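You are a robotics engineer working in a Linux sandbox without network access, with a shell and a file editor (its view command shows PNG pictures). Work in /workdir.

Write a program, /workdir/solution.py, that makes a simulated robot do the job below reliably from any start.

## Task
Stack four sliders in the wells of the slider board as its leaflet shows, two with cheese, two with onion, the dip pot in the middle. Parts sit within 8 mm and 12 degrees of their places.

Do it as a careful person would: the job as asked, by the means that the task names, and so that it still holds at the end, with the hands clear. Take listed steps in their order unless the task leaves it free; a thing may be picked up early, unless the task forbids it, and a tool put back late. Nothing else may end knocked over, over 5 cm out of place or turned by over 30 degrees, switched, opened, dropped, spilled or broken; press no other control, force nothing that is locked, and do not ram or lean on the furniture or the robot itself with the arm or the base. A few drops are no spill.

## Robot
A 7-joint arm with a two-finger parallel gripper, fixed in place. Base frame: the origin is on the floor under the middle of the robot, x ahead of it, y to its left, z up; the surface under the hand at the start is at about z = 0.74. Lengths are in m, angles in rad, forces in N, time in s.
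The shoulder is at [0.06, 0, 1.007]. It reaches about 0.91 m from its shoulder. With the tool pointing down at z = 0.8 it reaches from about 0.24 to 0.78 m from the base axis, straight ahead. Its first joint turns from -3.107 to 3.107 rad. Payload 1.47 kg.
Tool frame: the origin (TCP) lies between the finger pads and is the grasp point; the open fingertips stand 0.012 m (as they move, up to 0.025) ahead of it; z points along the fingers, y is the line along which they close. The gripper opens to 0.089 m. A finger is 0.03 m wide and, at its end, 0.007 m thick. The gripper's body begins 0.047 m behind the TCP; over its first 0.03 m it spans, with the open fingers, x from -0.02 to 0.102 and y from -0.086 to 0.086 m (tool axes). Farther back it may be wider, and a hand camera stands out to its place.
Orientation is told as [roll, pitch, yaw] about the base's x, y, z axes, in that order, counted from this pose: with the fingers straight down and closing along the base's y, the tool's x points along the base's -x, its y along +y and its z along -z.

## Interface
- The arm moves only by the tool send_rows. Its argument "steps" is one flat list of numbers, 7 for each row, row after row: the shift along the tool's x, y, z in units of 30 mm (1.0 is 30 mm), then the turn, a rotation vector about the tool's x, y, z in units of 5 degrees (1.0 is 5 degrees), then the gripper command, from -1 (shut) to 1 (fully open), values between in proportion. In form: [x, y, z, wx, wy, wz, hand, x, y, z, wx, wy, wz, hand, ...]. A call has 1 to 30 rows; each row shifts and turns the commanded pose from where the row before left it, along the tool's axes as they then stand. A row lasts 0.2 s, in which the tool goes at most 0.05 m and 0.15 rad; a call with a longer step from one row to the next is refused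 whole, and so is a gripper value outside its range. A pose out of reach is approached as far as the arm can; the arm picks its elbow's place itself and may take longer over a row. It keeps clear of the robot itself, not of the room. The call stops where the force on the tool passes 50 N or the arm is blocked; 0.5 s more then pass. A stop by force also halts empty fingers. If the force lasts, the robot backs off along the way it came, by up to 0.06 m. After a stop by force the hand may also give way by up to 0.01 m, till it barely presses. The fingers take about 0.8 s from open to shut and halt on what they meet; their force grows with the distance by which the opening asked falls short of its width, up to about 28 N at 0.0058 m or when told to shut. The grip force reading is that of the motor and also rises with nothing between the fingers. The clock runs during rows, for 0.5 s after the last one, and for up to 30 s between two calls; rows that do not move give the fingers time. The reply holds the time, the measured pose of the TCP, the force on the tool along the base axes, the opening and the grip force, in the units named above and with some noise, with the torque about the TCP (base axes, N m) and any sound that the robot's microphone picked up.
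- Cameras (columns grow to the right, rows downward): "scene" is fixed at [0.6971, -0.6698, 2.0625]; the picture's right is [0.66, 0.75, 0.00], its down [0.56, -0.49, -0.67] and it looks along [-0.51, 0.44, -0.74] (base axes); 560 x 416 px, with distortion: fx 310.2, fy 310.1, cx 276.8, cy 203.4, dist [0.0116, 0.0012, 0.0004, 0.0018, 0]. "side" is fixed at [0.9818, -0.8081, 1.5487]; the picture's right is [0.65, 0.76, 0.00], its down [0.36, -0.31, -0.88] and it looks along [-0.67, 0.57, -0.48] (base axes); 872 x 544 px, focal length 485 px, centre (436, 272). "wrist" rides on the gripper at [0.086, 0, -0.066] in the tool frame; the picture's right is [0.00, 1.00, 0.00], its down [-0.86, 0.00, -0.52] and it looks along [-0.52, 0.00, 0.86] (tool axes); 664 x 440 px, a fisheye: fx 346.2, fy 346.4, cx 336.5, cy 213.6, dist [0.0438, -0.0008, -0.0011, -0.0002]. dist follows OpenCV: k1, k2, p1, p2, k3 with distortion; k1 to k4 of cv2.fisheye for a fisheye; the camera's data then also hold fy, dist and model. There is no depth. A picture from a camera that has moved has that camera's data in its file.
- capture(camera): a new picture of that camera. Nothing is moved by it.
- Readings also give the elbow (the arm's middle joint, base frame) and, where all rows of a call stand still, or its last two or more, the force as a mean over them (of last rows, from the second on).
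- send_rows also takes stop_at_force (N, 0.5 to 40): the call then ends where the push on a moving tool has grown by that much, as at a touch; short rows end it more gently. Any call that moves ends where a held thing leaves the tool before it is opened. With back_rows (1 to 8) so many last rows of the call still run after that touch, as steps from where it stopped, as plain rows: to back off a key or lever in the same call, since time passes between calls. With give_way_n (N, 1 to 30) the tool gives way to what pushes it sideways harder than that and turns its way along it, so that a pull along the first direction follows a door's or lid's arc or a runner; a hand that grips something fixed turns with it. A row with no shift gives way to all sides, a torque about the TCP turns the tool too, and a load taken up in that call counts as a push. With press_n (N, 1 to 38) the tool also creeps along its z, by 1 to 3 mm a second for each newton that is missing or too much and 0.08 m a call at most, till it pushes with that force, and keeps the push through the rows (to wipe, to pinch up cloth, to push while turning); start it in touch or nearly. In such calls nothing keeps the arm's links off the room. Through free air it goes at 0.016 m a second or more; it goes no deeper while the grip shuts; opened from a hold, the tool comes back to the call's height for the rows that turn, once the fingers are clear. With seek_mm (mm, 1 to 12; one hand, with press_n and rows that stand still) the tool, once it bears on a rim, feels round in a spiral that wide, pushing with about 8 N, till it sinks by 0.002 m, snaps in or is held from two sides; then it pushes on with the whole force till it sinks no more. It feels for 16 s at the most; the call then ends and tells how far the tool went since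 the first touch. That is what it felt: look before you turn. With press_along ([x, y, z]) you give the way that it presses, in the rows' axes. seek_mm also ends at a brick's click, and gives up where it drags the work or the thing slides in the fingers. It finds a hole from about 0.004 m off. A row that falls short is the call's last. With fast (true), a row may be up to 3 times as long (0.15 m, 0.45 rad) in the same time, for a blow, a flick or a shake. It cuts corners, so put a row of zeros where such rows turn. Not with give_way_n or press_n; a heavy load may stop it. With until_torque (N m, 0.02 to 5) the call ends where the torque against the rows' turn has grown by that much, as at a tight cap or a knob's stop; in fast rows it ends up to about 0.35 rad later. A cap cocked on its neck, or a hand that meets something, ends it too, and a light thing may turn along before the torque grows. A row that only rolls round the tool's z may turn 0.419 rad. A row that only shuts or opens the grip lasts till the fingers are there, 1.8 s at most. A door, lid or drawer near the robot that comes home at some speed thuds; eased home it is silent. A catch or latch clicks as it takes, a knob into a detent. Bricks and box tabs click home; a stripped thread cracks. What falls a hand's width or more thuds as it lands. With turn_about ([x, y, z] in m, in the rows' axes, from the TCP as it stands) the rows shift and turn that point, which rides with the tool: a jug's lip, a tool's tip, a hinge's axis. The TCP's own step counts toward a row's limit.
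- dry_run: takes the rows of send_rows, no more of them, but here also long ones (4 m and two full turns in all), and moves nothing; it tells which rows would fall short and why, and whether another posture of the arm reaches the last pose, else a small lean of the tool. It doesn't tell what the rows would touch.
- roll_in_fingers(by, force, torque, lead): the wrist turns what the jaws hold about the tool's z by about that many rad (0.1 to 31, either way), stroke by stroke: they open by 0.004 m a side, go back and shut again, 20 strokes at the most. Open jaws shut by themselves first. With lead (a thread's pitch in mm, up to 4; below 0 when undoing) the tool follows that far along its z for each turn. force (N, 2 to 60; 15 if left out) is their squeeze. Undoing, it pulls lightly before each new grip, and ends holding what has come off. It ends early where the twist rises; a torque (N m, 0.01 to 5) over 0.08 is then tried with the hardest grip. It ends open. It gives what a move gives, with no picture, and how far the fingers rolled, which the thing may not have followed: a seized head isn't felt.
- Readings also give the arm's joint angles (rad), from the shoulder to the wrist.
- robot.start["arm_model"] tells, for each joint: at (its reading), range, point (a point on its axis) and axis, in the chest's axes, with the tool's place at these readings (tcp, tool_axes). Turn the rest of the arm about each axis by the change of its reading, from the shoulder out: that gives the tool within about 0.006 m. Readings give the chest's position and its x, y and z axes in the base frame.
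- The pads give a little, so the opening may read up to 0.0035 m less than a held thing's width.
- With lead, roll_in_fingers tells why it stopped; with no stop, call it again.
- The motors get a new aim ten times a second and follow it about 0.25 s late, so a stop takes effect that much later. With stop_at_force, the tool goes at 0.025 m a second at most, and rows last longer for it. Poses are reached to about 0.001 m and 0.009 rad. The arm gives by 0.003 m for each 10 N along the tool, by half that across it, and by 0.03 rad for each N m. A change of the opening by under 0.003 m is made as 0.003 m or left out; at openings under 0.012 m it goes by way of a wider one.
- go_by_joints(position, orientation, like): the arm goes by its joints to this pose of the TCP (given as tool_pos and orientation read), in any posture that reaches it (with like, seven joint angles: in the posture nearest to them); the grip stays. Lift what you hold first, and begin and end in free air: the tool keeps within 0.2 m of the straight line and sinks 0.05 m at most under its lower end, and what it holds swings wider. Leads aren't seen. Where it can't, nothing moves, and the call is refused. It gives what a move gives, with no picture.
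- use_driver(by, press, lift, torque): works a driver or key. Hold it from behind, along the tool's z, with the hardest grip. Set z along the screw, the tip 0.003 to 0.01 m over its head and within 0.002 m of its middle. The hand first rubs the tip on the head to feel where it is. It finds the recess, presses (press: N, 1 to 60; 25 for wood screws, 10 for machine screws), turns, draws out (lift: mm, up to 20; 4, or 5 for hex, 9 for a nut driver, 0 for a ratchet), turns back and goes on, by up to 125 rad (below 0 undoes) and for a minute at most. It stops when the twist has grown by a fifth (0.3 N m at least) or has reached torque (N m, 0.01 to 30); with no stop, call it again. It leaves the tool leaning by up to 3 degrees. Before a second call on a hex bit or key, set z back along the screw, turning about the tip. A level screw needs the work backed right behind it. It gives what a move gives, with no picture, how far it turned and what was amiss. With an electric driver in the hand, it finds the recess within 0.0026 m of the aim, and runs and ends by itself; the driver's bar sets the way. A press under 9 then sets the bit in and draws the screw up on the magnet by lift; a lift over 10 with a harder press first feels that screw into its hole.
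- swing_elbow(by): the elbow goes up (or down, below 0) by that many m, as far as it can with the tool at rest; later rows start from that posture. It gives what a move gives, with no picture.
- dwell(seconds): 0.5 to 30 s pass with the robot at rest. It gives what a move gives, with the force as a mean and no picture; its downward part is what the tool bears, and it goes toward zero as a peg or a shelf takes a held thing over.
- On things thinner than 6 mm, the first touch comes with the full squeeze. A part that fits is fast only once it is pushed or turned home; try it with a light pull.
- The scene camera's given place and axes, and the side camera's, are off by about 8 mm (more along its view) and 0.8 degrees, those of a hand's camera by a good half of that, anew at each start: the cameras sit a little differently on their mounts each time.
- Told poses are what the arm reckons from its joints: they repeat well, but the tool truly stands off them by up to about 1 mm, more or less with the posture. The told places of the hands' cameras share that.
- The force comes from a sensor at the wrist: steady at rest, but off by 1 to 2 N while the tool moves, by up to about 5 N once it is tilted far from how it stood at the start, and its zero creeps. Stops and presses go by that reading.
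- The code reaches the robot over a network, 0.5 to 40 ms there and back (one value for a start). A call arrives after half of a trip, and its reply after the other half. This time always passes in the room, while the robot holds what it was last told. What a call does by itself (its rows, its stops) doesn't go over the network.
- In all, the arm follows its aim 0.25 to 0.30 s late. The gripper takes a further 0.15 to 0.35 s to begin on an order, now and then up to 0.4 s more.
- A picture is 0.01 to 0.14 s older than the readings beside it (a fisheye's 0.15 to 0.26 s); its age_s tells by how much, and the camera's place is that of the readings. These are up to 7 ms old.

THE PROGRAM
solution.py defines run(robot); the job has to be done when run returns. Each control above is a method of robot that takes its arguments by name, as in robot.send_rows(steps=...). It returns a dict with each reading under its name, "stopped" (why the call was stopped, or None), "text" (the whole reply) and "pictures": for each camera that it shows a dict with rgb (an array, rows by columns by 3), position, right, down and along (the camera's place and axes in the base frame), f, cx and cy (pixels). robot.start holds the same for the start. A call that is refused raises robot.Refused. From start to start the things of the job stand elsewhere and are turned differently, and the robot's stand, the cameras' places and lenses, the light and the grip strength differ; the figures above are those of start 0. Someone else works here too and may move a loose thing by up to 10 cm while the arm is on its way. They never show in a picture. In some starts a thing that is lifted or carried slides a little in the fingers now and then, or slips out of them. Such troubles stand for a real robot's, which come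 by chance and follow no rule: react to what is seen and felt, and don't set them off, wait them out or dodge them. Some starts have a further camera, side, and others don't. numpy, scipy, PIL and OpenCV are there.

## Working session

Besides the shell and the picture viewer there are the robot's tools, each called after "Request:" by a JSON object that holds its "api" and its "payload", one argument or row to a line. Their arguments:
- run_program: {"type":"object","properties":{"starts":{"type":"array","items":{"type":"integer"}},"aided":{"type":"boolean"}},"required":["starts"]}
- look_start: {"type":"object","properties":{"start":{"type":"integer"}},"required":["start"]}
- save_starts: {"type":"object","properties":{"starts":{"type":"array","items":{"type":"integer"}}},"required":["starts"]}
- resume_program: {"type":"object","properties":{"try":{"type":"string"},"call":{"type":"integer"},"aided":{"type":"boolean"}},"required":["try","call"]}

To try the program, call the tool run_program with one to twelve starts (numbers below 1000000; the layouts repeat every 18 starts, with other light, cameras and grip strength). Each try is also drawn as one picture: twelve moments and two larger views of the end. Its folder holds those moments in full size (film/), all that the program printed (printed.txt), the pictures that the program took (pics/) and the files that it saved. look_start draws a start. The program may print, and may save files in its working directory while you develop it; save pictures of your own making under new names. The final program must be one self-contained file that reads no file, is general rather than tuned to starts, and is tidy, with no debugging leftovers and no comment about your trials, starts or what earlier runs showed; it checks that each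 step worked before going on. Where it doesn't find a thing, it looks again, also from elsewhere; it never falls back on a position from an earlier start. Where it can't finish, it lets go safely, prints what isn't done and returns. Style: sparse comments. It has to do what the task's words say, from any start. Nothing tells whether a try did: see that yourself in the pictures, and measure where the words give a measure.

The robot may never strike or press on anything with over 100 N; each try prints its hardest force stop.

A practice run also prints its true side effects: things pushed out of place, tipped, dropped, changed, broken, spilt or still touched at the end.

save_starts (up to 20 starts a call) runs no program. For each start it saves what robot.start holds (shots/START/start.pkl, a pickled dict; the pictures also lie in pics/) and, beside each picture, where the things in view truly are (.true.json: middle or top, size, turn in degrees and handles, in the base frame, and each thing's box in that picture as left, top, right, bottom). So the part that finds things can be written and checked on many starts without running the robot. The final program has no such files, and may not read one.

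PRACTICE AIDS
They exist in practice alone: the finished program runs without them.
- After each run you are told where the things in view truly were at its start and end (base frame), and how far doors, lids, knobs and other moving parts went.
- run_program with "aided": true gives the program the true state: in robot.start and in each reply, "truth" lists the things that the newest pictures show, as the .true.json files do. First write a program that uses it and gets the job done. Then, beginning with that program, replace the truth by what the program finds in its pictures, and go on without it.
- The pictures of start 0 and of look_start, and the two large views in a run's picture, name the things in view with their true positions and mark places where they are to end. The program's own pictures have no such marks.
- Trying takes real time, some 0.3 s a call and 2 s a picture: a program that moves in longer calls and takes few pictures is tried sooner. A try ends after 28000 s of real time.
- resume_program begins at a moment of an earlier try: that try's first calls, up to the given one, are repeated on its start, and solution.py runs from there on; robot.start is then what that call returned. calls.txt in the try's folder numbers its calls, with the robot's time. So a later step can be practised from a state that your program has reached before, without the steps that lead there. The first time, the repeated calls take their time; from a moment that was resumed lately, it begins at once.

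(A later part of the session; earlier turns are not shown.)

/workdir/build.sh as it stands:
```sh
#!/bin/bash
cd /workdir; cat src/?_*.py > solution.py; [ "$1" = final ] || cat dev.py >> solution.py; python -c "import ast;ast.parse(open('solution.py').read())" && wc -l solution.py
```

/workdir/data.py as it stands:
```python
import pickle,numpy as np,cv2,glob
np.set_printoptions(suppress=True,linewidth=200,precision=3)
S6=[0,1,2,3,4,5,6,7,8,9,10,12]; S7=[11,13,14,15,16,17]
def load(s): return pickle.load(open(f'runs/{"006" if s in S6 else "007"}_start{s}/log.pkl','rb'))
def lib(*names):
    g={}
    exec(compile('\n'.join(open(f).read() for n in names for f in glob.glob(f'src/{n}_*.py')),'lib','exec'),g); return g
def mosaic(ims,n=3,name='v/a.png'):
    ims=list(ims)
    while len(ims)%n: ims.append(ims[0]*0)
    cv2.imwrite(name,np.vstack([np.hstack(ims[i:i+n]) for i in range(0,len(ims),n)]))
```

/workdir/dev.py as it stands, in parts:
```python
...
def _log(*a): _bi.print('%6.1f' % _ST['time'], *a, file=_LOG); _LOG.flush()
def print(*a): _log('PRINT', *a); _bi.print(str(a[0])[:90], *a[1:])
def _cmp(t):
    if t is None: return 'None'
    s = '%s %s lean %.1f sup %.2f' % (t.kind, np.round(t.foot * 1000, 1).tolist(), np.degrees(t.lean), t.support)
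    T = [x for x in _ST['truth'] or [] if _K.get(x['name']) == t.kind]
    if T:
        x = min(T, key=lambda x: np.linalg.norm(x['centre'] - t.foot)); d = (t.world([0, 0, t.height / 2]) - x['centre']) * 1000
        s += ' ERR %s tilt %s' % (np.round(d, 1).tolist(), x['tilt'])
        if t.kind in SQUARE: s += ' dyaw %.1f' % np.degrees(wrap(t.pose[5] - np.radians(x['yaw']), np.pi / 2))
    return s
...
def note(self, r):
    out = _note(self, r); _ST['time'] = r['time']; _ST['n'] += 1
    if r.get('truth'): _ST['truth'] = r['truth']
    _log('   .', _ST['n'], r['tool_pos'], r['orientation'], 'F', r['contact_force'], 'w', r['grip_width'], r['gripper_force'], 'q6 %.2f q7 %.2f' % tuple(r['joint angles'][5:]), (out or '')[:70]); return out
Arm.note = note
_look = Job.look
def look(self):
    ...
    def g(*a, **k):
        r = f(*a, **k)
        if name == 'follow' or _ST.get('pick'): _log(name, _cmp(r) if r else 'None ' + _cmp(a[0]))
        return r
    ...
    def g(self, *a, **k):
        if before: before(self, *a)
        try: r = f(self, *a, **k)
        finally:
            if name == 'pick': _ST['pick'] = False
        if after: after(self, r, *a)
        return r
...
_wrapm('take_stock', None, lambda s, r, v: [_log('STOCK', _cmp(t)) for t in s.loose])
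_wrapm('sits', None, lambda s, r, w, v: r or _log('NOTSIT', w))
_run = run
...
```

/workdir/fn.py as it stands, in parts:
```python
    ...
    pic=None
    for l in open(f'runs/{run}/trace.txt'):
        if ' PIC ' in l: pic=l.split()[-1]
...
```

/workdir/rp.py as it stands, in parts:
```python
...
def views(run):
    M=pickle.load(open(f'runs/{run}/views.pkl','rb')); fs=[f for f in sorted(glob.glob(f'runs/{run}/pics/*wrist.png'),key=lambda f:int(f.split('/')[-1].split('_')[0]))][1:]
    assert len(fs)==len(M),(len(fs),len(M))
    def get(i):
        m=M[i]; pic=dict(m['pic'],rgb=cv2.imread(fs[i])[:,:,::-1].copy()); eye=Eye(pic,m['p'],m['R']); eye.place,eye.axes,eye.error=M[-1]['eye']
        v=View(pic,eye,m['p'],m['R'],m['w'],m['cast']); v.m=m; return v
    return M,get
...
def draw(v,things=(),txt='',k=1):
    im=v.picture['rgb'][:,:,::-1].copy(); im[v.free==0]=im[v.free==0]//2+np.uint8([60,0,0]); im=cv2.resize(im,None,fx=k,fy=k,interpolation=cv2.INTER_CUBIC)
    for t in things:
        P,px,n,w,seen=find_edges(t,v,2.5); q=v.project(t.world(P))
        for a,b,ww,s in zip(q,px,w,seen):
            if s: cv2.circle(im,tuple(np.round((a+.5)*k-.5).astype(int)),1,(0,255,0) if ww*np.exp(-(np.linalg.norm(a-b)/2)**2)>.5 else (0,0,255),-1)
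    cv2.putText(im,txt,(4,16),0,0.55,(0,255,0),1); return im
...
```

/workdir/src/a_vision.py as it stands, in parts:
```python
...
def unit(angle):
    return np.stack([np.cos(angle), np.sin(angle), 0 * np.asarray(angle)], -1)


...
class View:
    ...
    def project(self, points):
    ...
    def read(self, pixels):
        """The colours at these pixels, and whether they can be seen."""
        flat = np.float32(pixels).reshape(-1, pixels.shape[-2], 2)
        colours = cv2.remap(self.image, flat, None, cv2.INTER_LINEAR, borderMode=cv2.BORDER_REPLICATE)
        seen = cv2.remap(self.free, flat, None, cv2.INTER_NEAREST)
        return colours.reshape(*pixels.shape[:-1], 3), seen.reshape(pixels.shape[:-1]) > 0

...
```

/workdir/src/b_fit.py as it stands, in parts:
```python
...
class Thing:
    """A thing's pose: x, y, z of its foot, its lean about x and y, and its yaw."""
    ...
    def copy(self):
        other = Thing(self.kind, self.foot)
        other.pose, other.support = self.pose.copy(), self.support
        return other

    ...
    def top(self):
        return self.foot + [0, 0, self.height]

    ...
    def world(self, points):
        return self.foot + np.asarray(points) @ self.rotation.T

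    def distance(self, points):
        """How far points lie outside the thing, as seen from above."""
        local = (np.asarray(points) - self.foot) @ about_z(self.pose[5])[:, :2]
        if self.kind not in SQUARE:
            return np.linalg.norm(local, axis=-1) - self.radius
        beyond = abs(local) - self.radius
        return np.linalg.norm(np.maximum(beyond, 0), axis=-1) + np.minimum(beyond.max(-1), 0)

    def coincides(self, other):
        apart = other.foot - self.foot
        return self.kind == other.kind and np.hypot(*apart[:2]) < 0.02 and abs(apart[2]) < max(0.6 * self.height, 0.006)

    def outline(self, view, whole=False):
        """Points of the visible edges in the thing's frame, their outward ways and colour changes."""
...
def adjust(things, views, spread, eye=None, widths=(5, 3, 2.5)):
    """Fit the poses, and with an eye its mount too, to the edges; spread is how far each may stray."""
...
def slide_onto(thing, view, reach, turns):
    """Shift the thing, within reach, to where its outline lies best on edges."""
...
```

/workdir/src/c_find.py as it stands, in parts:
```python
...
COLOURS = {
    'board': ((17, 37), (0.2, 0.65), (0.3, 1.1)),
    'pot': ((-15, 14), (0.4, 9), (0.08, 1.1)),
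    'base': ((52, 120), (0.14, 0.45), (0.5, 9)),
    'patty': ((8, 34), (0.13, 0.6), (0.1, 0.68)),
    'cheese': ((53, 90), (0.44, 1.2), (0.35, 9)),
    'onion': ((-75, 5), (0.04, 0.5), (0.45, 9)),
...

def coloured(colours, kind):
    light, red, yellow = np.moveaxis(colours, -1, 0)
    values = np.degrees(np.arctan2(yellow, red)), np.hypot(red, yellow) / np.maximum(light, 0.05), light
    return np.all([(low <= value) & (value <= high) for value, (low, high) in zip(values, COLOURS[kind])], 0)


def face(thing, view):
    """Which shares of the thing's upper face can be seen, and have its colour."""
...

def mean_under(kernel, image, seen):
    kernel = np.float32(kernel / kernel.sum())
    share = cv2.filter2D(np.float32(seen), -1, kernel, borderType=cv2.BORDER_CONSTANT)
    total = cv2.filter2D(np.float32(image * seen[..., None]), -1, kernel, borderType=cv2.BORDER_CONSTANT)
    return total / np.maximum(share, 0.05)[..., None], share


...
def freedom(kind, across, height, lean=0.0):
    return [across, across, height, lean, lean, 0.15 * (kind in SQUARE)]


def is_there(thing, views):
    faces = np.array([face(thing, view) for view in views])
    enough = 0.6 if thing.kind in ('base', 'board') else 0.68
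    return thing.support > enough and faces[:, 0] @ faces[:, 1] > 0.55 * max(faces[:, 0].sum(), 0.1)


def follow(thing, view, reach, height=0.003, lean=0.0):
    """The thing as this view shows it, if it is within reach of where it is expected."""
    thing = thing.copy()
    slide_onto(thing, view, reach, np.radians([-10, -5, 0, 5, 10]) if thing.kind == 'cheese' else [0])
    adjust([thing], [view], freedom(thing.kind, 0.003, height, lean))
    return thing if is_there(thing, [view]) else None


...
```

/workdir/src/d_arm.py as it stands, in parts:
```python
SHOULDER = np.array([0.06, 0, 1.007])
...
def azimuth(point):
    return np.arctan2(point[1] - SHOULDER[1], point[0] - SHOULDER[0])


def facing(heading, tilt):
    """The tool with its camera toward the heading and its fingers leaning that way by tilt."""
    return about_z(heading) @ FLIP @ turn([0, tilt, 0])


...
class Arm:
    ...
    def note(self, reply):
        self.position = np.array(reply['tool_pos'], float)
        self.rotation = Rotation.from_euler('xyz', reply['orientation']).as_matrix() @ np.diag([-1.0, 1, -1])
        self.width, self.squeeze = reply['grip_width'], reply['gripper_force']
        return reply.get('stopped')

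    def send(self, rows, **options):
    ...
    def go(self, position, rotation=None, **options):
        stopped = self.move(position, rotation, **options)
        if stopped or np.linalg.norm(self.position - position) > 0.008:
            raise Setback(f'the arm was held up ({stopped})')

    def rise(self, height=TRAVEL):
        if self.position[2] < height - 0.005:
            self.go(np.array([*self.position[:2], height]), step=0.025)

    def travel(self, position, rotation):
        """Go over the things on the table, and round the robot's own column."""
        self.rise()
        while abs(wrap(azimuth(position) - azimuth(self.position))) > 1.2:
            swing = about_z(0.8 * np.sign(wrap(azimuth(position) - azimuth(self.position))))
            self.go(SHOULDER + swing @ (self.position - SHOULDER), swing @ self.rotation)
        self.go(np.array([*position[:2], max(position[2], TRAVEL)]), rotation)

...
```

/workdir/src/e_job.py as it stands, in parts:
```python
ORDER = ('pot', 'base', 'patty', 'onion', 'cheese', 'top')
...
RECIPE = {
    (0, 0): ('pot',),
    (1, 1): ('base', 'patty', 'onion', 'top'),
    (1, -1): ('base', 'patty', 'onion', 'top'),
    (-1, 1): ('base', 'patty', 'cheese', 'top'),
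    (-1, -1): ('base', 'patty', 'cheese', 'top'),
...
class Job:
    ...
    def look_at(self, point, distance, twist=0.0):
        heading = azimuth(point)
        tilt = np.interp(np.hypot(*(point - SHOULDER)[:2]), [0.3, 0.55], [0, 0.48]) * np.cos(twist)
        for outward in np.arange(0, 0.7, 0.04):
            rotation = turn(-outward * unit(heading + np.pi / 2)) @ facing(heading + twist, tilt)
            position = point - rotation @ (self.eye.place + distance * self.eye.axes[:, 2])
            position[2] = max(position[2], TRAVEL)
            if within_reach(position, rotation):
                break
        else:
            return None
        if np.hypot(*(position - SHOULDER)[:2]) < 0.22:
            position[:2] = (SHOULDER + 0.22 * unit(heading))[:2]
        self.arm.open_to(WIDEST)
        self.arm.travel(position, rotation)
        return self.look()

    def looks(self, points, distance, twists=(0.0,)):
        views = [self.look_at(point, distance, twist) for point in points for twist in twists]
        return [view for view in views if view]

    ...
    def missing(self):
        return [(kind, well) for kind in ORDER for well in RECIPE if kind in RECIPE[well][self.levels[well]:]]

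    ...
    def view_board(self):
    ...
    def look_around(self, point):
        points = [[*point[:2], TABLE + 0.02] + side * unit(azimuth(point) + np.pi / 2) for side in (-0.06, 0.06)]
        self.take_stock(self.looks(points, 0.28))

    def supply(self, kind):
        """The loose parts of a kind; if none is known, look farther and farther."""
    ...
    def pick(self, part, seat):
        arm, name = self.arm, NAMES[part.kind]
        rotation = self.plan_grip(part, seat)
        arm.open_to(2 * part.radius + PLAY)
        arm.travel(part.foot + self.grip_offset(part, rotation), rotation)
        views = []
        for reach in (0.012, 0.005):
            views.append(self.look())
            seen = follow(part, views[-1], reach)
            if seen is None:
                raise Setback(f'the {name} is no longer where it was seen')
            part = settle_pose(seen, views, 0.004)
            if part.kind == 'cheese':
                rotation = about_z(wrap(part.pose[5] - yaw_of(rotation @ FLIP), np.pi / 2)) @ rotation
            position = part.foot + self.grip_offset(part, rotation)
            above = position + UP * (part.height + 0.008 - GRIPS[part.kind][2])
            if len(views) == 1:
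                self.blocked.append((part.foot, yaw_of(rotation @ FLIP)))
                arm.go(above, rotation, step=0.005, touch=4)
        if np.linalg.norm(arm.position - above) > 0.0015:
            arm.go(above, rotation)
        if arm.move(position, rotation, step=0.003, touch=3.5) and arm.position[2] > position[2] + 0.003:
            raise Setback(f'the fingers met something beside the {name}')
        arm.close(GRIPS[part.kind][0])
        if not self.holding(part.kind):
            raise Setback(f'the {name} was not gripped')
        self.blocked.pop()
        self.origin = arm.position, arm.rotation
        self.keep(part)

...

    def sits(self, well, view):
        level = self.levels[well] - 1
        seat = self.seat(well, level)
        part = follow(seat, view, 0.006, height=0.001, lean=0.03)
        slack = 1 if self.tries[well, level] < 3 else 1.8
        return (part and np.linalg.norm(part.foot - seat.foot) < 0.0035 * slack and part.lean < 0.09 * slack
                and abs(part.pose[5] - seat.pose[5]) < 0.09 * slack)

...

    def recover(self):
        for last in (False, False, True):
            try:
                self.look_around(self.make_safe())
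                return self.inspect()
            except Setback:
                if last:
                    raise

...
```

```bash
cd /workdir && cat > fnv.py <<'E'
# show failed follow() cases: run:pic:index-of-failure
from rp import *
import sys,re
def cases(run):
    pic=None;out=[]
    for l in open(f'runs/{run}/trace.txt'):
        if ' PIC ' in l: pic=int(l.split()[-1])
        m=re.search(r'follow None (\w+) (\[.*?\])',l)
        if m: out.append((pic,m[1],np.array(eval(m[2]))/1000))
    return out
def hsv(t,v):
    x, y = np.meshgrid(*[np.linspace(-0.7, 0.7, 28) * t.radius] * 2)
    c, seen = v.read(v.project(t.world(np.dstack([x, y, 0 * x + t.height*(.85 if t.kind in('top','pot') else 1)])))); c=cv2.blur(c,(5,5))[seen]
    if not len(c): return None
    l,r,y=c.T; return np.percentile([np.degrees(np.arctan2(y,r)),np.hypot(r,y)/l,l],[15,50,85],axis=1).T.round(2).tolist()
def crop(v,t,txt,half=110):
    im=draw(v,[t]); c=v.project(t.top).astype(int); im=cv2.copyMakeBorder(im,300,300,300,300,0)
    r=int(max(40,1.6*np.ptp(v.project(t.world(t.outline(v)[0])),axis=0).max()/2)); r=min(r,280)
    im=cv2.resize(im[c[1]+300-r:c[1]+300+r,c[0]+300-r:c[0]+300+r],(300,300),interpolation=cv2.INTER_CUBIC); cv2.putText(im,txt,(4,16),0,0.5,(0,255,255),1); return im
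if __name__=='__main__':
  ims=[]
  for a in sys.argv[1:]:
    run,pics=a.split(':'); M,get=views(run)
    for pic,kind,foot in cases(run):
        if str(pic) not in pics.split(','): continue
        v=get(pic); best=None
        for yaw in (np.radians(np.arange(0,90,5)) if kind=='cheese' else [0]):
            t=Thing(kind,foot,yaw); slide_onto(t,v,0.005,[0]); adjust([t],[v],freedom(kind,0.003,0.002))
            if best is None or t.support>best.support: best=t
        t=best; print(run,pic,kind,'sup %.2f'%t.support,np.round(face(t,v),2),((t.foot-foot)*1000).round(1),hsv(t,v)); ims.append(crop(v,t,f'{run[9:]} {pic} {kind}'))
  mosaic(ims,6)
E
python fnv.py 014_start1:56,65 014_start2:50,52 014_start3:36 014_start5:12,17,52,64,66,74 014_start6:51,57,59,71,88
```

```text
014_start1 56 cheese sup 0.95 [1.   0.52] [-0.1 -0.4 -0.3] [[61.81, 62.66, 63.47], [0.81, 0.86, 0.92], [0.33, 0.35, 0.47]]
014_start1 65 cheese sup 0.93 [1.   0.07] [-0.5 -0.8 -0.1] [[59.83, 61.03, 61.97], [0.77, 0.86, 0.94], [0.31, 0.33, 0.34]]
014_start2 50 onion sup 0.63 [1. 1.] [ 0.4 -0.2  1.3] [[-24.3, -22.42, -21.48], [0.14, 0.16, 0.18], [1.34, 1.39, 1.44]]
014_start2 52 onion sup 0.76 [1. 1.] [0.5 0.1 0.2] [[-22.04, -21.05, -20.37], [0.15, 0.17, 0.19], [1.13, 1.23, 1.3]]
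014_start3 36 patty sup 0.83 [1.  0.8] [-0.1 -0.7 -1. ] [[28.43, 30.49, 32.28], [0.42, 0.5, 0.61], [0.15, 0.18, 0.22]]
014_start5 12 pot sup 0.65 [1.  0.8] [-0.3 -0.1  0.1] [[3.06, 4.39, 10.17], [0.3, 1.35, 1.54], [0.26, 0.3, 0.54]]
014_start5 17 pot sup 0.66 [1.   0.75] [ 0.  -0.1  0.6] [[1.83, 5.07, 13.37], [0.16, 1.28, 1.59], [0.24, 0.29, 0.87]]
014_start5 52 patty sup 0.66 [1. 1.] [ 2.4  2.4 -0.2] [[22.04, 23.25, 24.94], [0.29, 0.34, 0.37], [0.39, 0.42, 0.44]]
014_start5 64 onion sup 0.59 [1. 1.] [-0.2 -0.7  1.7] [[-24.79, -22.57, -21.48], [0.14, 0.16, 0.18], [1.25, 1.32, 1.4]]
014_start5 66 onion sup 0.76 [1. 1.] [0.1 0.  0.9] [[-25.71, -25.08, -23.98], [0.14, 0.16, 0.18], [1.08, 1.15, 1.2]]
014_start5 66 patty sup 0.83 [1. 1.] [ 2.   1.2 -0.1] [[21.24, 22.78, 24.13], [0.25, 0.29, 0.33], [0.3, 0.32, 0.34]]
014_start5 74 onion sup 0.70 [1. 1.] [-0.1  0.   1.1] [[-25.56, -24.69, -23.87], [0.14, 0.16, 0.17], [1.09, 1.15, 1.2]]
014_start5 74 onion sup 0.68 [1. 1.] [-0.6  2.5  1.4] [[-26.12, -24.36, -22.82], [0.12, 0.15, 0.18], [0.94, 1.02, 1.11]]
014_start6 51 patty sup 0.67 [1. 1.] [0.5 0.9 0.3] [[23.64, 24.7, 25.64], [0.3, 0.36, 0.39], [0.31, 0.33, 0.36]]
014_start6 57 onion sup 0.63 [1. 1.] [ 0.7 -1.   1.2] [[-25.85, -24.5, -23.55], [0.13, 0.15, 0.18], [1.42, 1.48, 1.53]]
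014_start6 59 onion sup 0.78 [1. 1.] [ 0.8 -0.6  0.5] [[-25.0, -22.14, -21.56], [0.15, 0.17, 0.19], [1.23, 1.32, 1.39]]
014_start6 59 patty sup 0.97 [0.51 1.  ] [ 0.7  0.8 -0.2] [[24.01, 24.63, 26.58], [0.33, 0.38, 0.41], [0.33, 0.36, 0.38]]
014_start6 71 cheese sup 0.94 [1.   0.42] [-0.2 -0.4 -0.1] [[60.76, 61.27, 61.58], [0.85, 0.91, 0.93], [0.32, 0.34, 0.43]]
014_start6 88 cheese sup 0.93 [1.   0.35] [-0.7 -0.4 -0.3] [[58.95, 59.63, 60.35], [0.83, 0.87, 0.91], [0.32, 0.34, 0.37]]
```

View /workdir/v/a.png

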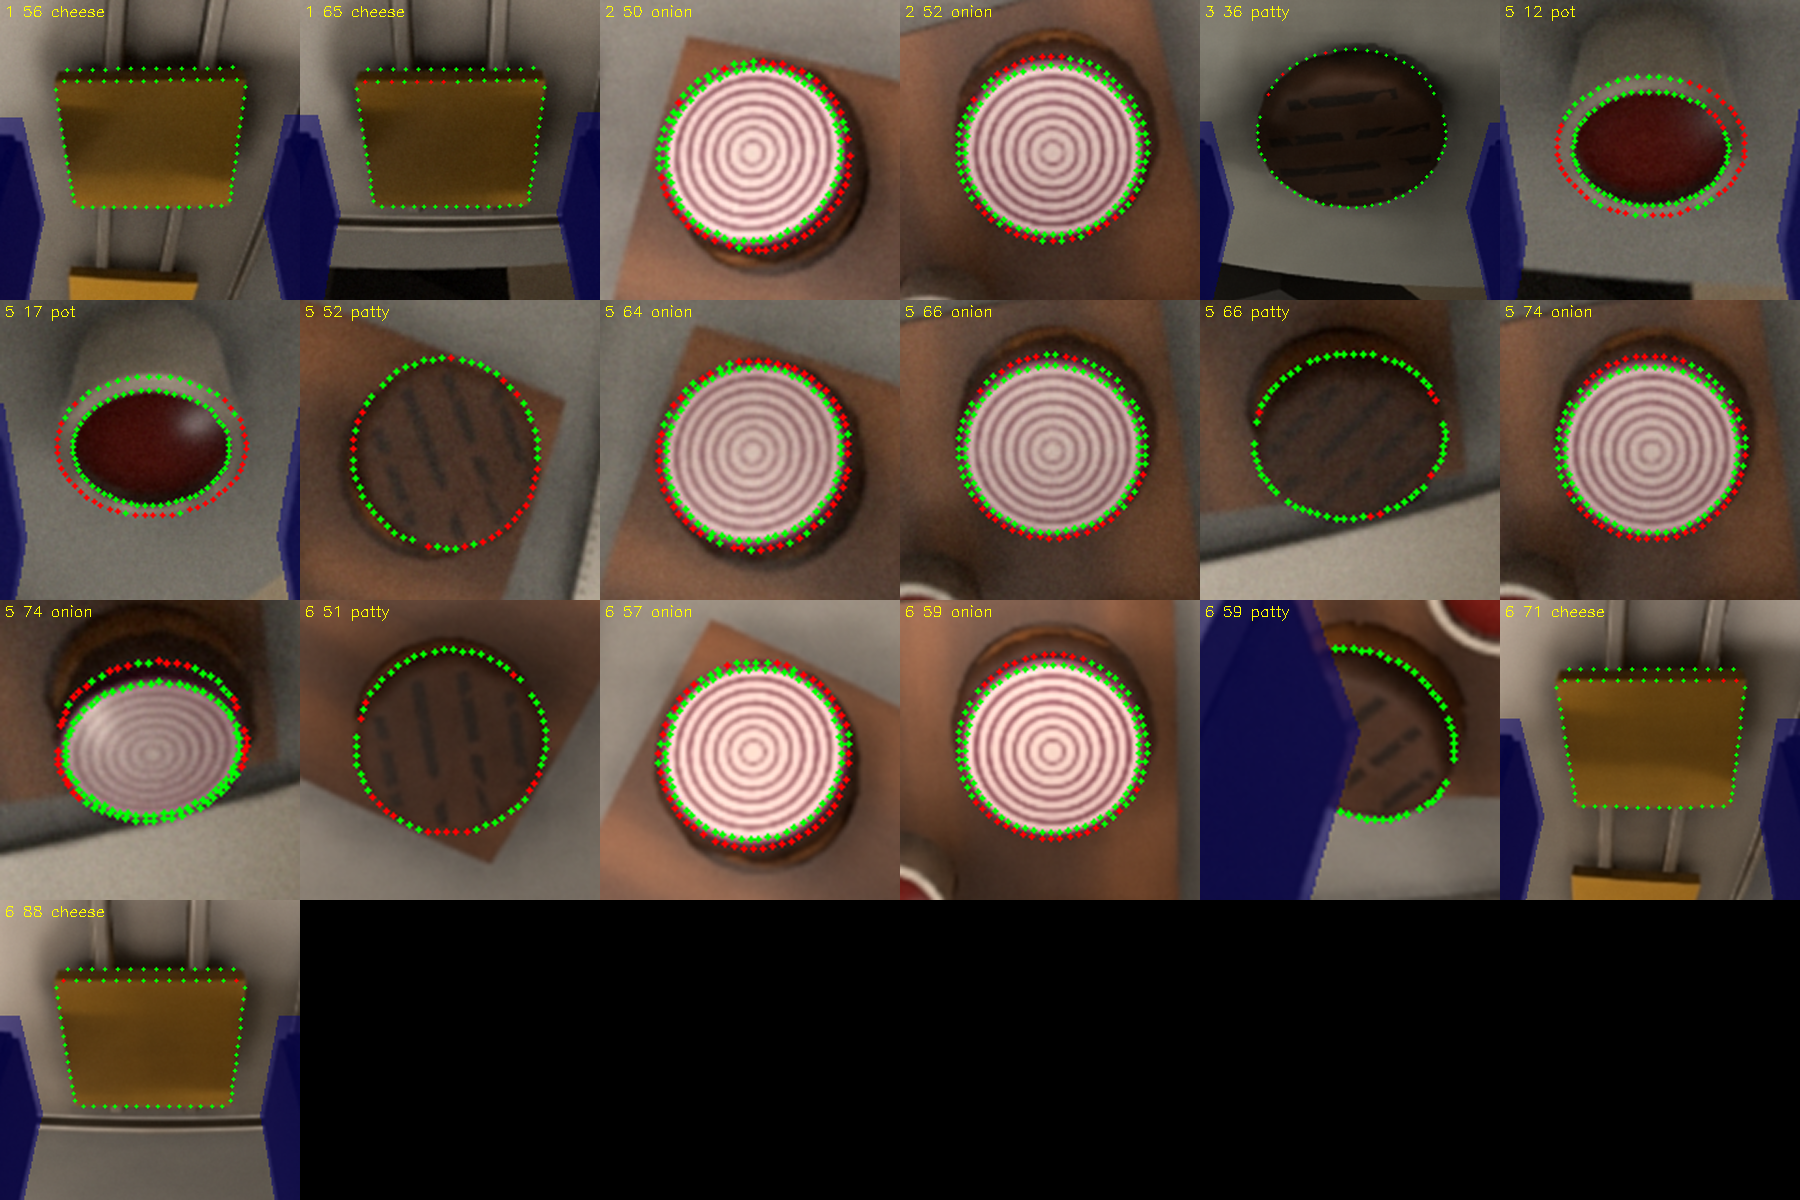

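```bash
cd /workdir && python - <<'E'
s=open('src/c_find.py').read()
a=s.index("def coloured("); b=s.index("def mean_under")
s=s[:a]+'''def coloured(colours, kind, lenient=False):
    light, red, yellow = np.moveaxis(colours, -1, 0)
    values = np.degrees(np.arctan2(yellow, red)), np.hypot(red, yellow) / np.maximum(light, 0.05), light
    ranges = np.array(COLOURS[kind])
    if lenient:
        ranges = ranges * [[1, 1], [0.85, 1.25], [0.5, 1.15]] + [[-4, 4], [0, 0], [0, 0]]
    return np.all([(low <= value) & (value <= high) for value, (low, high) in zip(values, ranges)], 0)


def face(thing, view, lenient=False):
    """Which shares of the thing's upper face can be seen, and have its colour."""
    x, y = np.meshgrid(*[np.linspace(-0.7, 0.7, 28) * thing.radius * (0.8 if thing.kind == 'pot' else 1)] * 2)
    height = thing.height * (0.85 if thing.kind in ('top', 'pot') else 1)
    colours, seen = view.read(view.project(thing.world(np.dstack([x, y, 0 * x + height]))))
    right = coloured(cv2.blur(colours, (5, 5)), thing.kind, lenient)
    return seen.mean(), (right & seen).sum() / max(seen.sum(), 1)


'''+s[b:]
open('src/c_find.py','w').write(s)
E
cat > ev.py <<'E'
from rp import *
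import sys,re
rng=np.random.default_rng(0); R=[]
def fit(t,v,reach):
    t=t.copy(); slide_onto(t,v,reach,np.radians([-10,-5,0,5,10]) if t.kind=='cheese' else [0]); adjust([t],[v],freedom(t.kind,0.003,0.002)); return t
for run in sys.argv[1:]:
    M,get=views(run); pic=None; C=[]
    for l in open(f'runs/{run}/trace.txt'):
        if ' PIC ' in l: pic=int(l.split()[-1])
        m=re.search(r'follow (?:None )?(\w+) (\[.*?\])',l)
        if m and m[1]!='board': C.append((pic,m[1],np.array(eval(m[2]))/1000))
    last=None
    for pic,kind,foot in C:
        if pic!=last: v=get(pic); last=pic
        yaw=0
        if kind=='cheese':
            yaw=max([(slide_onto(Thing(kind,foot,y),v,0.002,[0]),y) for y in np.radians(np.arange(0,90,5))])[1]
        t0=Thing(kind,foot,yaw); t=fit(t0,v,0.005); R.append((run,pic,kind,'pos',t.support,*face(t,v,True),0))
        for k in range(3):
            n=t0.copy(); d=rng.uniform(0.012,0.06); n.foot[:]+=d*unit(rng.uniform(0,7)); n=fit(n,v,0.006); e=np.linalg.norm(n.foot-t.foot)
            if e>0.004 and e<0.055: R.append((run,pic,kind,'neg',n.support,*face(n,v,True),e))
        for k2 in ORDER:
            if k2!=kind and k2!='pot' and kind!='pot':
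                for n in (Thing(k2,t.top,yaw),Thing(k2,t.top-[0,0,Thing(k2,foot).height],yaw)):
                    n=fit(n,v,0.004); R.append((run,pic,k2,'on '+kind,n.support,*face(n,v,True),0))
pickle.dump(R,open('ev.pkl','wb'))
E
time python ev.py 014_start{1,2,3,5,6}; cat > ev2.py <<'E'
import pickle,numpy as np
R=pickle.load(open('ev.pkl','rb'))
for kind in ('pot','base','patty','onion','cheese','top'):
    P=np.array([r[4:7] for r in R if r[2]==kind and r[3]=='pos' and r[5]>0.5]); print(kind,len(P),'sup',np.sort(P[:,0])[:6].round(2),'col',np.sort(P[:,2])[:6].round(2))
    N=[r for r in R if r[2]==kind and r[3]!='pos' and r[6]>0.6 and r[5]>0.3]; N.sort(key=lambda r:-r[4]); print('   neg',len(N),[(r[3],round(r[4],2),round(r[6],2),round(r[7]*1000)) for r in N[:8]])
E
python ev2.py | sed 's/np.float64//g'
```

```text
pot 106 sup [0.65 0.66 0.84 0.85 0.85 0.87] col [0.68 0.76 0.76 0.76 0.76 0.76]
   neg 16 [('neg', (0.15), (0.7), 7), ('neg', (0.15), (0.62), 8), ('neg', (0.14), (0.72), 7), ('neg', (0.14), (0.62), 9), ('neg', (0.13), (0.74), 7), ('neg', (0.13), (0.73), 7), ('neg', (0.12), (0.78), 6), ('neg', (0.12), (0.71), 7)]
base 126 sup [0.69 0.69 0.7  0.7  0.71 0.71] col [0.99 1.   1.   1.   1.   1.  ]
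   neg 78 [('on cheese', (0.43), (0.78), 0), ('on cheese', (0.41), (0.74), 0), ('neg', (0.4), (0.97), 6), ('neg', (0.38), (0.96), 5), ('neg', (0.29), (0.71), 16), ('neg', (0.27), (0.97), 5), ('neg', (0.27), (0.89), 10), ('neg', (0.26), (0.89), 10)]
patty 137 sup [0.   0.64 0.66 0.67 0.69 0.7 ] col [0.   0.99 1.   1.   1.   1.  ]
   neg 204 [('neg', (0.68), (0.99), 6), ('neg', (0.63), (1.0), 6), ('neg', (0.61), (0.81), 10), ('neg', (0.59), (0.97), 6), ('neg', (0.58), (0.97), 10), ('neg', (0.57), (1.0), 5), ('neg', (0.57), (0.97), 8), ('neg', (0.52), (0.92), 8)]
onion 123 sup [0.56 0.56 0.57 0.59 0.59 0.59] col [0.99 0.99 1.   1.   1.   1.  ]
   neg 124 [('neg', (0.59), (0.99), 5), ('neg', (0.59), (0.99), 6), ('neg', (0.55), (0.97), 7), ('neg', (0.54), (0.96), 9), ('neg', (0.53), (1.0), 5), ('neg', (0.52), (1.0), 5), ('neg', (0.51), (1.0), 4), ('neg', (0.48), (0.92), 10)]
cheese 66 sup [0.68 0.68 0.78 0.79 0.8  0.8 ] col [1. 1. 1. 1. 1. 1.]
   neg 56 [('neg', (0.52), (0.79), 12), ('neg', (0.51), (0.84), 12), ('neg', (0.49), (1.0), 6), ('neg', (0.47), (1.0), 9), ('neg', (0.47), (0.8), 13), ('neg', (0.46), (0.87), 12), ('neg', (0.45), (0.86), 12), ('neg', (0.45), (0.89), 11)]
top 89 sup [0.89 0.89 0.89 0.91 0.91 0.91] col [0.83 0.83 0.84 0.84 0.85 0.88]
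   neg 84 [('neg', (0.44), (0.62), 18), ('neg', (0.42), (0.63), 17), ('neg', (0.41), (0.92), 9), ('neg', (0.41), (0.96), 6), ('neg', (0.41), (0.99), 8), ('neg', (0.41), (0.84), 9), ('neg', (0.4), (0.62), 21), ('neg', (0.39), (1.0), 12)]
real	0m56.840s
user	0m55.151s
sys	0m0.583s
```

```bash
cd /workdir && for s in 1 2 3 5 6; do echo; echo == $s; grep -B2 "follow board" runs/014_start$s/trace.txt | grep -o "q6.*q7 [-0-9.]*" | awk '{printf "%s/%s ", $2,$4}'; done; python - <<'E'
import pickle
st=pickle.load(open('/workdir/shots/4/start.pkl','rb')); print(); print(st.keys()); print(st['arm_model'])
E
```

```text
== 1
0.28/-0.02 0.28/-0.05 0.28/-0.06 0.28/-0.07 0.28/-0.07 0.27/-0.07 0.28/-0.06 0.28/-0.08 0.28/-0.04 0.27/-0.09 0.28/-0.08 0.28/-0.08 0.28/-0.01 0.28/-0.02 0.29/0.01 0.29/-0.08 0.28/-0.09 0.29/-0.11 0.28/-0.11 
== 2
0.31/-0.10 0.31/-0.08 0.31/-0.07 0.30/-0.04 0.31/-0.05 0.31/-0.03 0.31/-0.06 0.30/-0.06 0.31/-0.05 0.30/-0.04 0.31/-0.04 0.30/0.01 0.31/0.10 0.30/0.12 0.31/0.12 0.32/0.13 0.32/0.16 
== 3
0.35/-0.01 0.35/-0.04 0.34/-0.04 0.35/-0.03 0.35/-0.01 0.35/-0.02 0.34/-0.01 0.35/0.01 0.34/-0.01 0.35/-0.01 0.34/0.04 0.35/0.03 0.35/0.04 0.35/0.04 0.34/0.04 0.34/0.06 0.34/0.06 0.34/0.08 
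== 5
0.24/-0.02 0.24/-0.06 0.24/-0.08 0.24/-0.08 0.25/-0.12 0.25/-0.11 0.25/-0.13 0.24/-0.13 0.25/-0.17 0.25/-0.16 0.25/-0.10 0.25/-0.09 0.24/-0.09 0.25/-0.08 0.24/-0.04 0.24/-0.01 0.24/-0.02 0.24/-0.02 0.23/-0.01 0.24/0.00 
== 6
0.27/-0.13 0.27/-0.13 0.28/-0.16 0.28/-0.16 0.28/-0.16 0.28/-0.17 0.28/-0.19 0.28/-0.21 0.29/-0.22 0.28/-0.20 0.32/-0.36 0.36/-0.46 0.43/-0.61 0.41/-0.58 0.46/-0.63 0.45/-0.65 0.46/-0.64 0.44/-0.63 0.43/-0.60 0.41/-0.58 
dict_keys(['stopped', 'text', 'time', 'tool_pos', 'orientation', 'contact_force', 'ft_torque', 'grip_width', 'gripper_force', 'joint angles', 'elbow', 'chest position', 'chest axes', 'pictures', 'arm_model'])
{'at': [1.48981, 0.14207, 0.01326, 1.74306, -0.00192, 1.25664, -1.63799], 'range': [[-3.05433, 3.05433], [-2.02458, 2.05949], [-3.05433, 3.05433], [-0.05236, 3.15905], [-3.05433, 3.05433], [-1.65806, 3.10669], [-3.05433, 3.05433]], 'point': [[0.06, 0.0, 0.0], [0.06, 0.0, 0.0], [0.0634, 0.0414, 0.29], [0.0669, 0.0932, 0.2826], [0.0905, 0.4421, 0.2504], [0.0905, 0.4421, 0.2504], [0.0956, 0.5179, 0.1534]], 'axis': [[0.0, 0.0, 1.0], [-0.9967, 0.081, 0.0], [0.0115, 0.1412, 0.9899], [-0.9977, 0.0678, 0.0019], [0.0639, 0.9489, -0.3091], [-0.9977, 0.0673, 0.0001], [-0.0001, -0.0001, -1.0]], 'slides': [False, False, False, False, False, False, False], 'tcp': [0.0956, 0.5179, 0.0036], 'tool_axes': [[-1.0, 0.0001, 0.0001], [0.0001, 1.0, -0.0001], [-0.0001, -0.0001, -1.0]]}
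```

```bash
cd /workdir && grep -B2 "follow board" runs/014_start6/trace.txt | grep " \. " | sed -n 15p; cat > solution.py <<'E'
import numpy as np
def run(robot):
    r=robot.start
    def show(r): print(r['time'],r['tool_pos'],r['orientation'],r['elbow'],r['joint angles'],r['stopped'])
    show(r)
    for by in (0.1,0.1,-0.02,0.2):
        try:
            r=robot.swing_elbow(by=by); show(r); print(r['text'][:200].replace('\n',' | '))
        except robot.Refused as e: print('refused',e)
E
```

```text
 555.6    . 424 [0.3282, 0.5031, 0.9067] [-0.005, 0.478, -2.068] F [-0.3, 0.2, -0.4] w 0.0887 0.0 q6 0.46 q7 -0.63 
```

Request:
{"api": "resume_program", "payload": {
  "try": "014_start4",
  "call": 286
}}

```text
start 4: the program ran to its end; ended at 367 s after 4 calls; force stops 0; side effects: none; picture: runs/015_start4/film.png
truly, at the start (base frame, m): slider board middle [0.257, 0.51, 0.748], turned -53.0 degrees; dip pot middle [0.09, 0.418, 0.755], turned 88.0 degrees; bun base middle [0.059, 0.539, 0.752], turned 135.0 degrees; grilled patty middle [0.302, 0.319, 0.751], turned 131.0 degrees; cheese square middle [0.357, 0.256, 0.751], turned -49.0 degrees; bun top middle [-0.001, 0.598, 0.756], turned 135.0 degrees; bun base middle [0.117, 0.598, 0.752], turned -155.0 degrees; grilled patty middle [0.387, 0.64, 0.747], turned 146.0 degrees; cheese square middle [0.419, 0.31, 0.751], turned -43.0 degrees; bun top middle [0.057, 0.657, 0.756], turned -175.0 degrees; bun base middle [0.175, 0.657, 0.752], turned -85.0 degrees; grilled patty middle [0.426, 0.428, 0.751], turned -159.0 degrees; onion slice middle [0.482, 0.365, 0.752], turned -37.0 degrees; bun top middle [0.116, 0.716, 0.756], turned -125.0 degrees; bun base middle [0.234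, 0.716, 0.752], turned -15.0 degrees; grilled patty middle [0.489, 0.483, 0.751], turned -124.0 degrees
truly, at the end (base frame, m): slider board middle [0.257, 0.51, 0.748], turned -53.0 degrees; dip pot middle [0.257, 0.51, 0.767], turned 44.0 degrees; bun base middle [0.186, 0.521, 0.76], turned 82.0 degrees; grilled patty middle [0.185, 0.522, 0.775], turned 116.0 degrees; cheese square middle [0.357, 0.256, 0.751], turned -49.0 degrees; bun top middle [-0.001, 0.598, 0.756], turned 135.0 degrees; bun base middle [0.247, 0.438, 0.76], turned 158.0 degrees; grilled patty middle [0.387, 0.64, 0.747], turned 146.0 degrees; cheese square middle [0.419, 0.31, 0.751], turned -43.0 degrees; bun top middle [0.057, 0.657, 0.756], turned -175.0 degrees; bun base middle [0.33, 0.5, 0.76], turned -128.0 degrees; grilled patty middle [0.426, 0.428, 0.751], turned -159.0 degrees; onion slice middle [0.482, 0.365, 0.752], turned -37.0 degrees; bun top middle [0.116, 0.716, 0.756], turned -125.0 degrees; bun base middle [0.268, 0.583, 0.76], turned -69.0 degrees; grilled patty middle [0.489, 0.483, 0.751], turned -124.0 degrees
362.8 [0.5406, 0.2791, 0.8793] [0.002, 0.48, -2.616] [0.1859, -0.0109, 1.276] [2.721, -0.307, -2.236, 2.255, -0.747, 0.278, 0.56] None
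363.9 [0.5406, 0.279, 0.8792] [0.002, 0.48, -2.616] [0.173, 0.012, 1.2821] [2.951, -0.237, -2.463, 2.279, -0.517, 0.223, 0.393] None
time: 363.9 | tool_pos: [0.5406, 0.279, 0.8792] | orientation: [0.002, 0.48, -2.616] | contact_force: [-0.1, 0.1, 0.0] | ft_torque: [-0.01, 0.0, -0.01] | grip_width: 0.0883 | gripper_force: 0.1 | joint angles: [2.9
364.7 [0.5406, 0.2791, 0.8793] [0.002, 0.48, -2.616] [0.173, 0.012, 1.2821] [2.951, -0.236, -2.463, 2.279, -0.518, 0.223, 0.394] None
time: 364.7 | tool_pos: [0.5406, 0.2791, 0.8793] | orientation: [0.002, 0.48, -2.616] | contact_force: [-0.2, 0.1, 0.0] | ft_torque: [-0.02, -0.01, -0.02] | grip_width: 0.0883 | gripper_force: 0.2 | joint angles: [
365.9 [0.5406, 0.2792, 0.8796] [0.003, 0.48, -2.616] [0.1992, -0.0339, 1.2679] [2.576, -0.393, -2.077, 2.231, -0.93, 0.346, 0.686] None
time: 365.9 | tool_pos: [0.5406, 0.2792, 0.8796] | orientation: [0.003, 0.48, -2.616] | contact_force: [-0.1, -0.2, -0.2] | ft_torque: [0.02, -0.03, 0.01] | grip_width: 0.0883 | gripper_force: 0.1 | joint angles: [
367.1 [0.5406, 0.2792, 0.8793] [0.002, 0.48, -2.616] [0.1719, 0.013, 1.282] [2.964, -0.234, -2.475, 2.281, -0.504, 0.222, 0.384] None
time: 367.1 | tool_pos: [0.5406, 0.2792, 0.8793] | orientation: [0.002, 0.48, -2.616] | contact_force: [-0.4, 0.2, -0.1] | ft_torque: [-0.02, -0.06, -0.02] | grip_width: 0.0883 | gripper_force: 0.0 | joint angles:
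```

```bash
cd /workdir && cat > solution.py <<'E'
import numpy as np
def run(robot):
    r=robot.start
    def show(r): print(r['time'],r['tool_pos'],r['orientation'],r['elbow'],r['joint angles'],r['stopped'])
    r=robot.send_rows(steps=[0.6,0,-1.1,0,0,0,1]*4); show(r)
    p=r['tool_pos']; az=float(np.arctan2(p[1],p[0]-0.06)); q=r['joint angles']
    try:
        r=robot.go_by_joints(position=p,orientation=r['orientation'],like=[az,0,0,q[3],0,q[5],0]); show(r); print(r['text'][-300:].replace('\n',' | '))
    except robot.Refused as e: print('refused',e)
E
```

```text
(no output)
```

Request:
{"api": "resume_program", "payload": {
  "try": "014_start4",
  "call": 286
}}

```text
start 4: the program ran to its end; ended at 366 s after 2 calls; force stops 0; side effects: none; picture: runs/016_start4/film.png
truly, at the start (base frame, m): slider board middle [0.257, 0.51, 0.748], turned -53.0 degrees; dip pot middle [0.09, 0.418, 0.755], turned 88.0 degrees; bun base middle [0.059, 0.539, 0.752], turned 135.0 degrees; grilled patty middle [0.302, 0.319, 0.751], turned 131.0 degrees; cheese square middle [0.357, 0.256, 0.751], turned -49.0 degrees; bun top middle [-0.001, 0.598, 0.756], turned 135.0 degrees; bun base middle [0.117, 0.598, 0.752], turned -155.0 degrees; grilled patty middle [0.387, 0.64, 0.747], turned 146.0 degrees; cheese square middle [0.419, 0.31, 0.751], turned -43.0 degrees; bun top middle [0.057, 0.657, 0.756], turned -175.0 degrees; bun base middle [0.175, 0.657, 0.752], turned -85.0 degrees; grilled patty middle [0.426, 0.428, 0.751], turned -159.0 degrees; onion slice middle [0.482, 0.365, 0.752], turned -37.0 degrees; bun top middle [0.116, 0.716, 0.756], turned -125.0 degrees; bun base middle [0.234, 0.716, 0.752], turned -15.0 degrees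; grilled patty middle [0.489, 0.483, 0.751], turned -124.0 degrees
truly, at the end (base frame, m): slider board middle [0.257, 0.51, 0.748], turned -53.0 degrees; dip pot middle [0.257, 0.51, 0.767], turned 44.0 degrees; bun base middle [0.186, 0.521, 0.76], turned 82.0 degrees; grilled patty middle [0.185, 0.522, 0.775], turned 116.0 degrees; cheese square middle [0.357, 0.256, 0.751], turned -49.0 degrees; bun top middle [-0.001, 0.598, 0.756], turned 135.0 degrees; bun base middle [0.247, 0.438, 0.76], turned 158.0 degrees; grilled patty middle [0.387, 0.64, 0.747], turned 146.0 degrees; cheese square middle [0.419, 0.31, 0.751], turned -43.0 degrees; bun top middle [0.057, 0.657, 0.756], turned -175.0 degrees; bun base middle [0.33, 0.5, 0.76], turned -128.0 degrees; grilled patty middle [0.426, 0.428, 0.751], turned -159.0 degrees; onion slice middle [0.482, 0.365, 0.752], turned -37.0 degrees; bun top middle [0.116, 0.716, 0.756], turned -125.0 degrees; bun base middle [0.268, 0.583, 0.76], turned -69.0 degrees; grilled patty middle [0.489, 0.483, 0.751], turned -124.0 degrees
364.2 [0.5423, 0.2801, 1.0294] [0.003, 0.48, -2.616] [0.1189, -0.0242, 1.298] [1.85, -0.188, -1.272, 2.093, -0.319, 0.641, 0.225] None
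366.4 [0.5421, 0.2794, 1.0291] [0.006, 0.478, -2.615] [0.0919, 0.0178, 1.3019] [0.571, -0.054, -0.044, 2.103, -0.014, 0.614, 0.009] None
ontact_force: [0.1, 0.0, -0.2] | ft_torque: [0.0, 0.0, 0.0] | grip_width: 0.0883 | gripper_force: 0.1 | joint angles: [0.571, -0.054, -0.044, 2.103, -0.014, 0.614, 0.009] | elbow: [0.0919, 0.0178, 1.3019] | chest position: [0.0001, -0.0001, 1.0069] | chest axes: [[1.0, 0.0, 0.0], [0.0, 1.0, 0.0], [0.0, 0.0, 1.0]]
```

```bash
cd /workdir && python - <<'E'
s=open('src/c_find.py').read()
a=s.index("def is_there("); b=s.index("def follow")
s=s[:a]+'''def is_there(thing, views, expected=False):
    """Whether edges and colour bear the thing out; less is asked of one that is expected there."""
    seen, right = np.array([face(thing, view, expected) for view in views]).T
    enough = 0.6 if thing.kind == 'board' else 0.47 if expected else 0.62
    return thing.support > enough and seen @ right > 0.55 * max(seen.sum(), 0.1)


'''+s[b:]
s=s.replace("return thing if is_there(thing, [view]) else None","return thing if is_there(thing, [view], expected=True) else None")
s=s.replace("'cheese': ((53, 90), (0.44, 1.2), (0.35, 9))","'cheese': ((53, 90), (0.44, 1.2), (0.3, 9))")
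open('src/c_find.py','w').write(s)

s=open('src/d_arm.py').read()
s=s.replace('''        self.width, self.squeeze = reply['grip_width'], reply['gripper_force']
''','''        self.width, self.squeeze = reply['grip_width'], reply['gripper_force']
        self.orientation, self.joints = reply['orientation'], reply['joint angles']
''')
s=s.replace('''    def travel(self, position, rotation):
        """Go over the things on the table, and round the robot's own column."""
        self.rise()
''','''    def unwind(self):
        """With the upper arm upright, the first and third joints drift apart; set them back in free air."""
        heading = azimuth(self.position)
        self.go(SHOULDER + 0.4 * unit(heading), facing(heading, 0))
        like = [float(heading), 0, 0, self.joints[3], 0, self.joints[5], 0]
        try:
            self.note(self.robot.go_by_joints(position=self.position.tolist(), orientation=self.orientation, like=like))
        except self.robot.Refused:
            return
        self.aim, self.aim_axes = self.position, self.rotation

    def travel(self, position, rotation):
        """Take the empty hand over the things on the table, and round the robot's own column."""
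        self.rise()
        if abs(self.joints[2]) > 0.7:
            self.unwind()
''')
open('src/d_arm.py','w').write(s)

s=open('src/e_job.py').read()
s=s.replace("[0.3, 0.55], [0, 0.48])","[0.3, 0.55], [0, 0.42])")
s=s.replace("for reach in (0.012, 0.005):","for reach in (0.015, 0.008):")
a=s.index("    def sits(self"); b=s.index("    def recover")
s=s[:a]+'''    def sits(self, well, level, view):
        seat = self.seat(well, level)
        part = follow(seat, view, 0.01, height=0.001, lean=0.03)
        slack = 1 if self.tries[well, level] < 3 else 1.4
        return (part and np.linalg.norm(part.foot - seat.foot) < 0.0045 * slack and part.lean < 0.11 * slack
                and abs(part.pose[5] - seat.pose[5]) < 0.11 * slack)

    def covered(self, seat):
        return any(part.foot[2] > seat.top[2] - 0.6 * seat.height and seat.distance(part.foot) < 0.8 * part.radius
                   for part in self.loose)

    def inspect(self):
        """Check the board and the uppermost part in each well; what is out of place counts as loose again."""
        view = self.view_board()
        for well, level in self.levels.items():
            fallen = [part for part in self.loose if level < len(RECIPE[well]) and self.seat(well, level).coincides(part)]
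            if fallen and self.sits(well, level, view):
                self.loose.remove(fallen[0])
                self.levels[well] += 1
            elif level and not self.covered(seat := self.seat(well, level - 1)):
                if self.sits(well, level - 1, view) or any(
                        self.sits(well, level - 1, other) for other in self.looks([seat.top], 0.22, (0, 1.0))):
                    continue
                self.levels[well] -= 1
                self.look_around(seat.top)
                if self.covered(seat) and not any(map(seat.coincides, self.loose)):
                    self.levels[well] += 1

    def choose(self):
        """The next well and its part: a part that has strayed onto the board, else the well farthest from any."""
        kind = self.missing()[0][0]
        parts = self.supply(kind)
        strays = [part for part in parts if self.board.distance(part.foot) < 0.015]
        parts, choices = strays or parts, []
        for well in [well for other, well in self.missing() if other == kind]:
            gaps = [np.hypot(*(part.foot - self.seat(well, self.levels[well]).foot)[:2]) for part in parts]
            choices.append((min(gaps), well, parts[np.argmin(gaps)]))
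        choices.sort(key=lambda choice: choice[0])
        return choices[0 if strays else -1][1:]

'''+s[b:]
open('src/e_job.py','w').write(s)
d=open('dev.py').read()
d=d.replace("lambda s, r, w, v: r or _log('NOTSIT', w)","lambda s, r, w, l, v: r or _log('NOTSIT', w, l)")
d=d.replace("'q6 %.2f q7 %.2f' % tuple(r['joint angles'][5:])","'q', ' '.join('%.1f' % q for q in r['joint angles'])")
d=d.replace("_look = Job.look","_unw = Arm.unwind\ndef _unwind(self): _log('UNWIND', self.joints); _unw(self)\nArm.unwind = _unwind\n_look = Job.look")
open('dev.py','w').write(d)
E
./build.sh; python -V; cat > chk.py <<'E'
# summary of runs from their traces
import sys,re,numpy as np
for run in sys.argv[1:]:
    L=open(f'runs/{run}/trace.txt').read().split('\n'); g=lambda k:[l for l in L if k in l]
    sq={}
    kind=None
    for l in L:
        m=re.search(r'PICK (\w+)',l)
        if m: kind=m[1]
        m=re.search(r'GRIPPED (\S+) (\S+)',l)
        if m: sq.setdefault(kind,[]).append(float(m[2]))
    gaps=[float(l.split()[-1]) for l in g('PLAN')]; tilts=[float(l.split()[5]) for l in g('PLAN')]
    fi=[i for i,l in enumerate(L) if 'CALIB' in l]; st=sum('STOCK' in l for l in L[:fi[0]]) if fi else 0
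    print(run,'stock',st,'pics',len(g(' PIC ')),'picks',len(g('PICK')),'holds',len(g('HOLD1')),'notsit',len(g('NOTSIT')),'none',len(g('follow None')),'unwind',len(g('UNWIND')),'gap %.1f tilt %.0f'%(min(gaps),max(tilts)),' '.join('%s %.1f-%.1f'%(k,min(v),max(v)) for k,v in sq.items()))
E
python chk.py 014_start{1,2,3,4,5,6}
```

```text
1055 solution.py
Python 3.13.15
014_start1 stock 17 pics 89 picks 19 holds 17 notsit 0 none 2 unwind 0 gap 6.4 tilt 30 pot 6.6-6.6 base 3.2-5.1 patty 3.4-4.8 onion 4.4-4.9 cheese 2.8-4.5 top 3.0-5.2
014_start2 stock 17 pics 89 picks 17 holds 17 notsit 10 none 10 unwind 0 gap 7.2 tilt 18 pot 4.7-4.7 base 4.3-6.5 patty 3.9-4.5 onion 5.6-6.1 cheese 3.6-3.8 top 2.6-4.2
014_start3 stock 17 pics 84 picks 18 holds 17 notsit 0 none 1 unwind 0 gap 6.0 tilt 16 pot 6.4-6.4 base 3.1-4.3 patty 3.8-4.7 onion 3.7-5.0 cheese 3.6-3.9 top 3.6-4.3
014_start4 stock 17 pics 69 picks 6 holds 6 notsit 3 none 3 unwind 0 gap 10.0 tilt 10 pot 10.3-10.3 base 3.5-5.1 patty 3.1-3.1
014_start5 stock 17 pics 122 picks 20 holds 17 notsit 25 none 27 unwind 0 gap 7.1 tilt 16 pot 9.1-9.1 base 4.7-5.8 patty 3.5-5.4 onion 4.3-6.0 cheese 2.9-4.0 top 2.3-4.3
014_start6 stock 17 pics 120 picks 20 holds 17 notsit 21 none 24 unwind 0 gap 6.4 tilt 18 pot 9.0-9.0 base 3.8-4.1 patty 4.1-4.7 onion 4.7-5.5 cheese 4.8-4.8 top 3.1-4.4
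```

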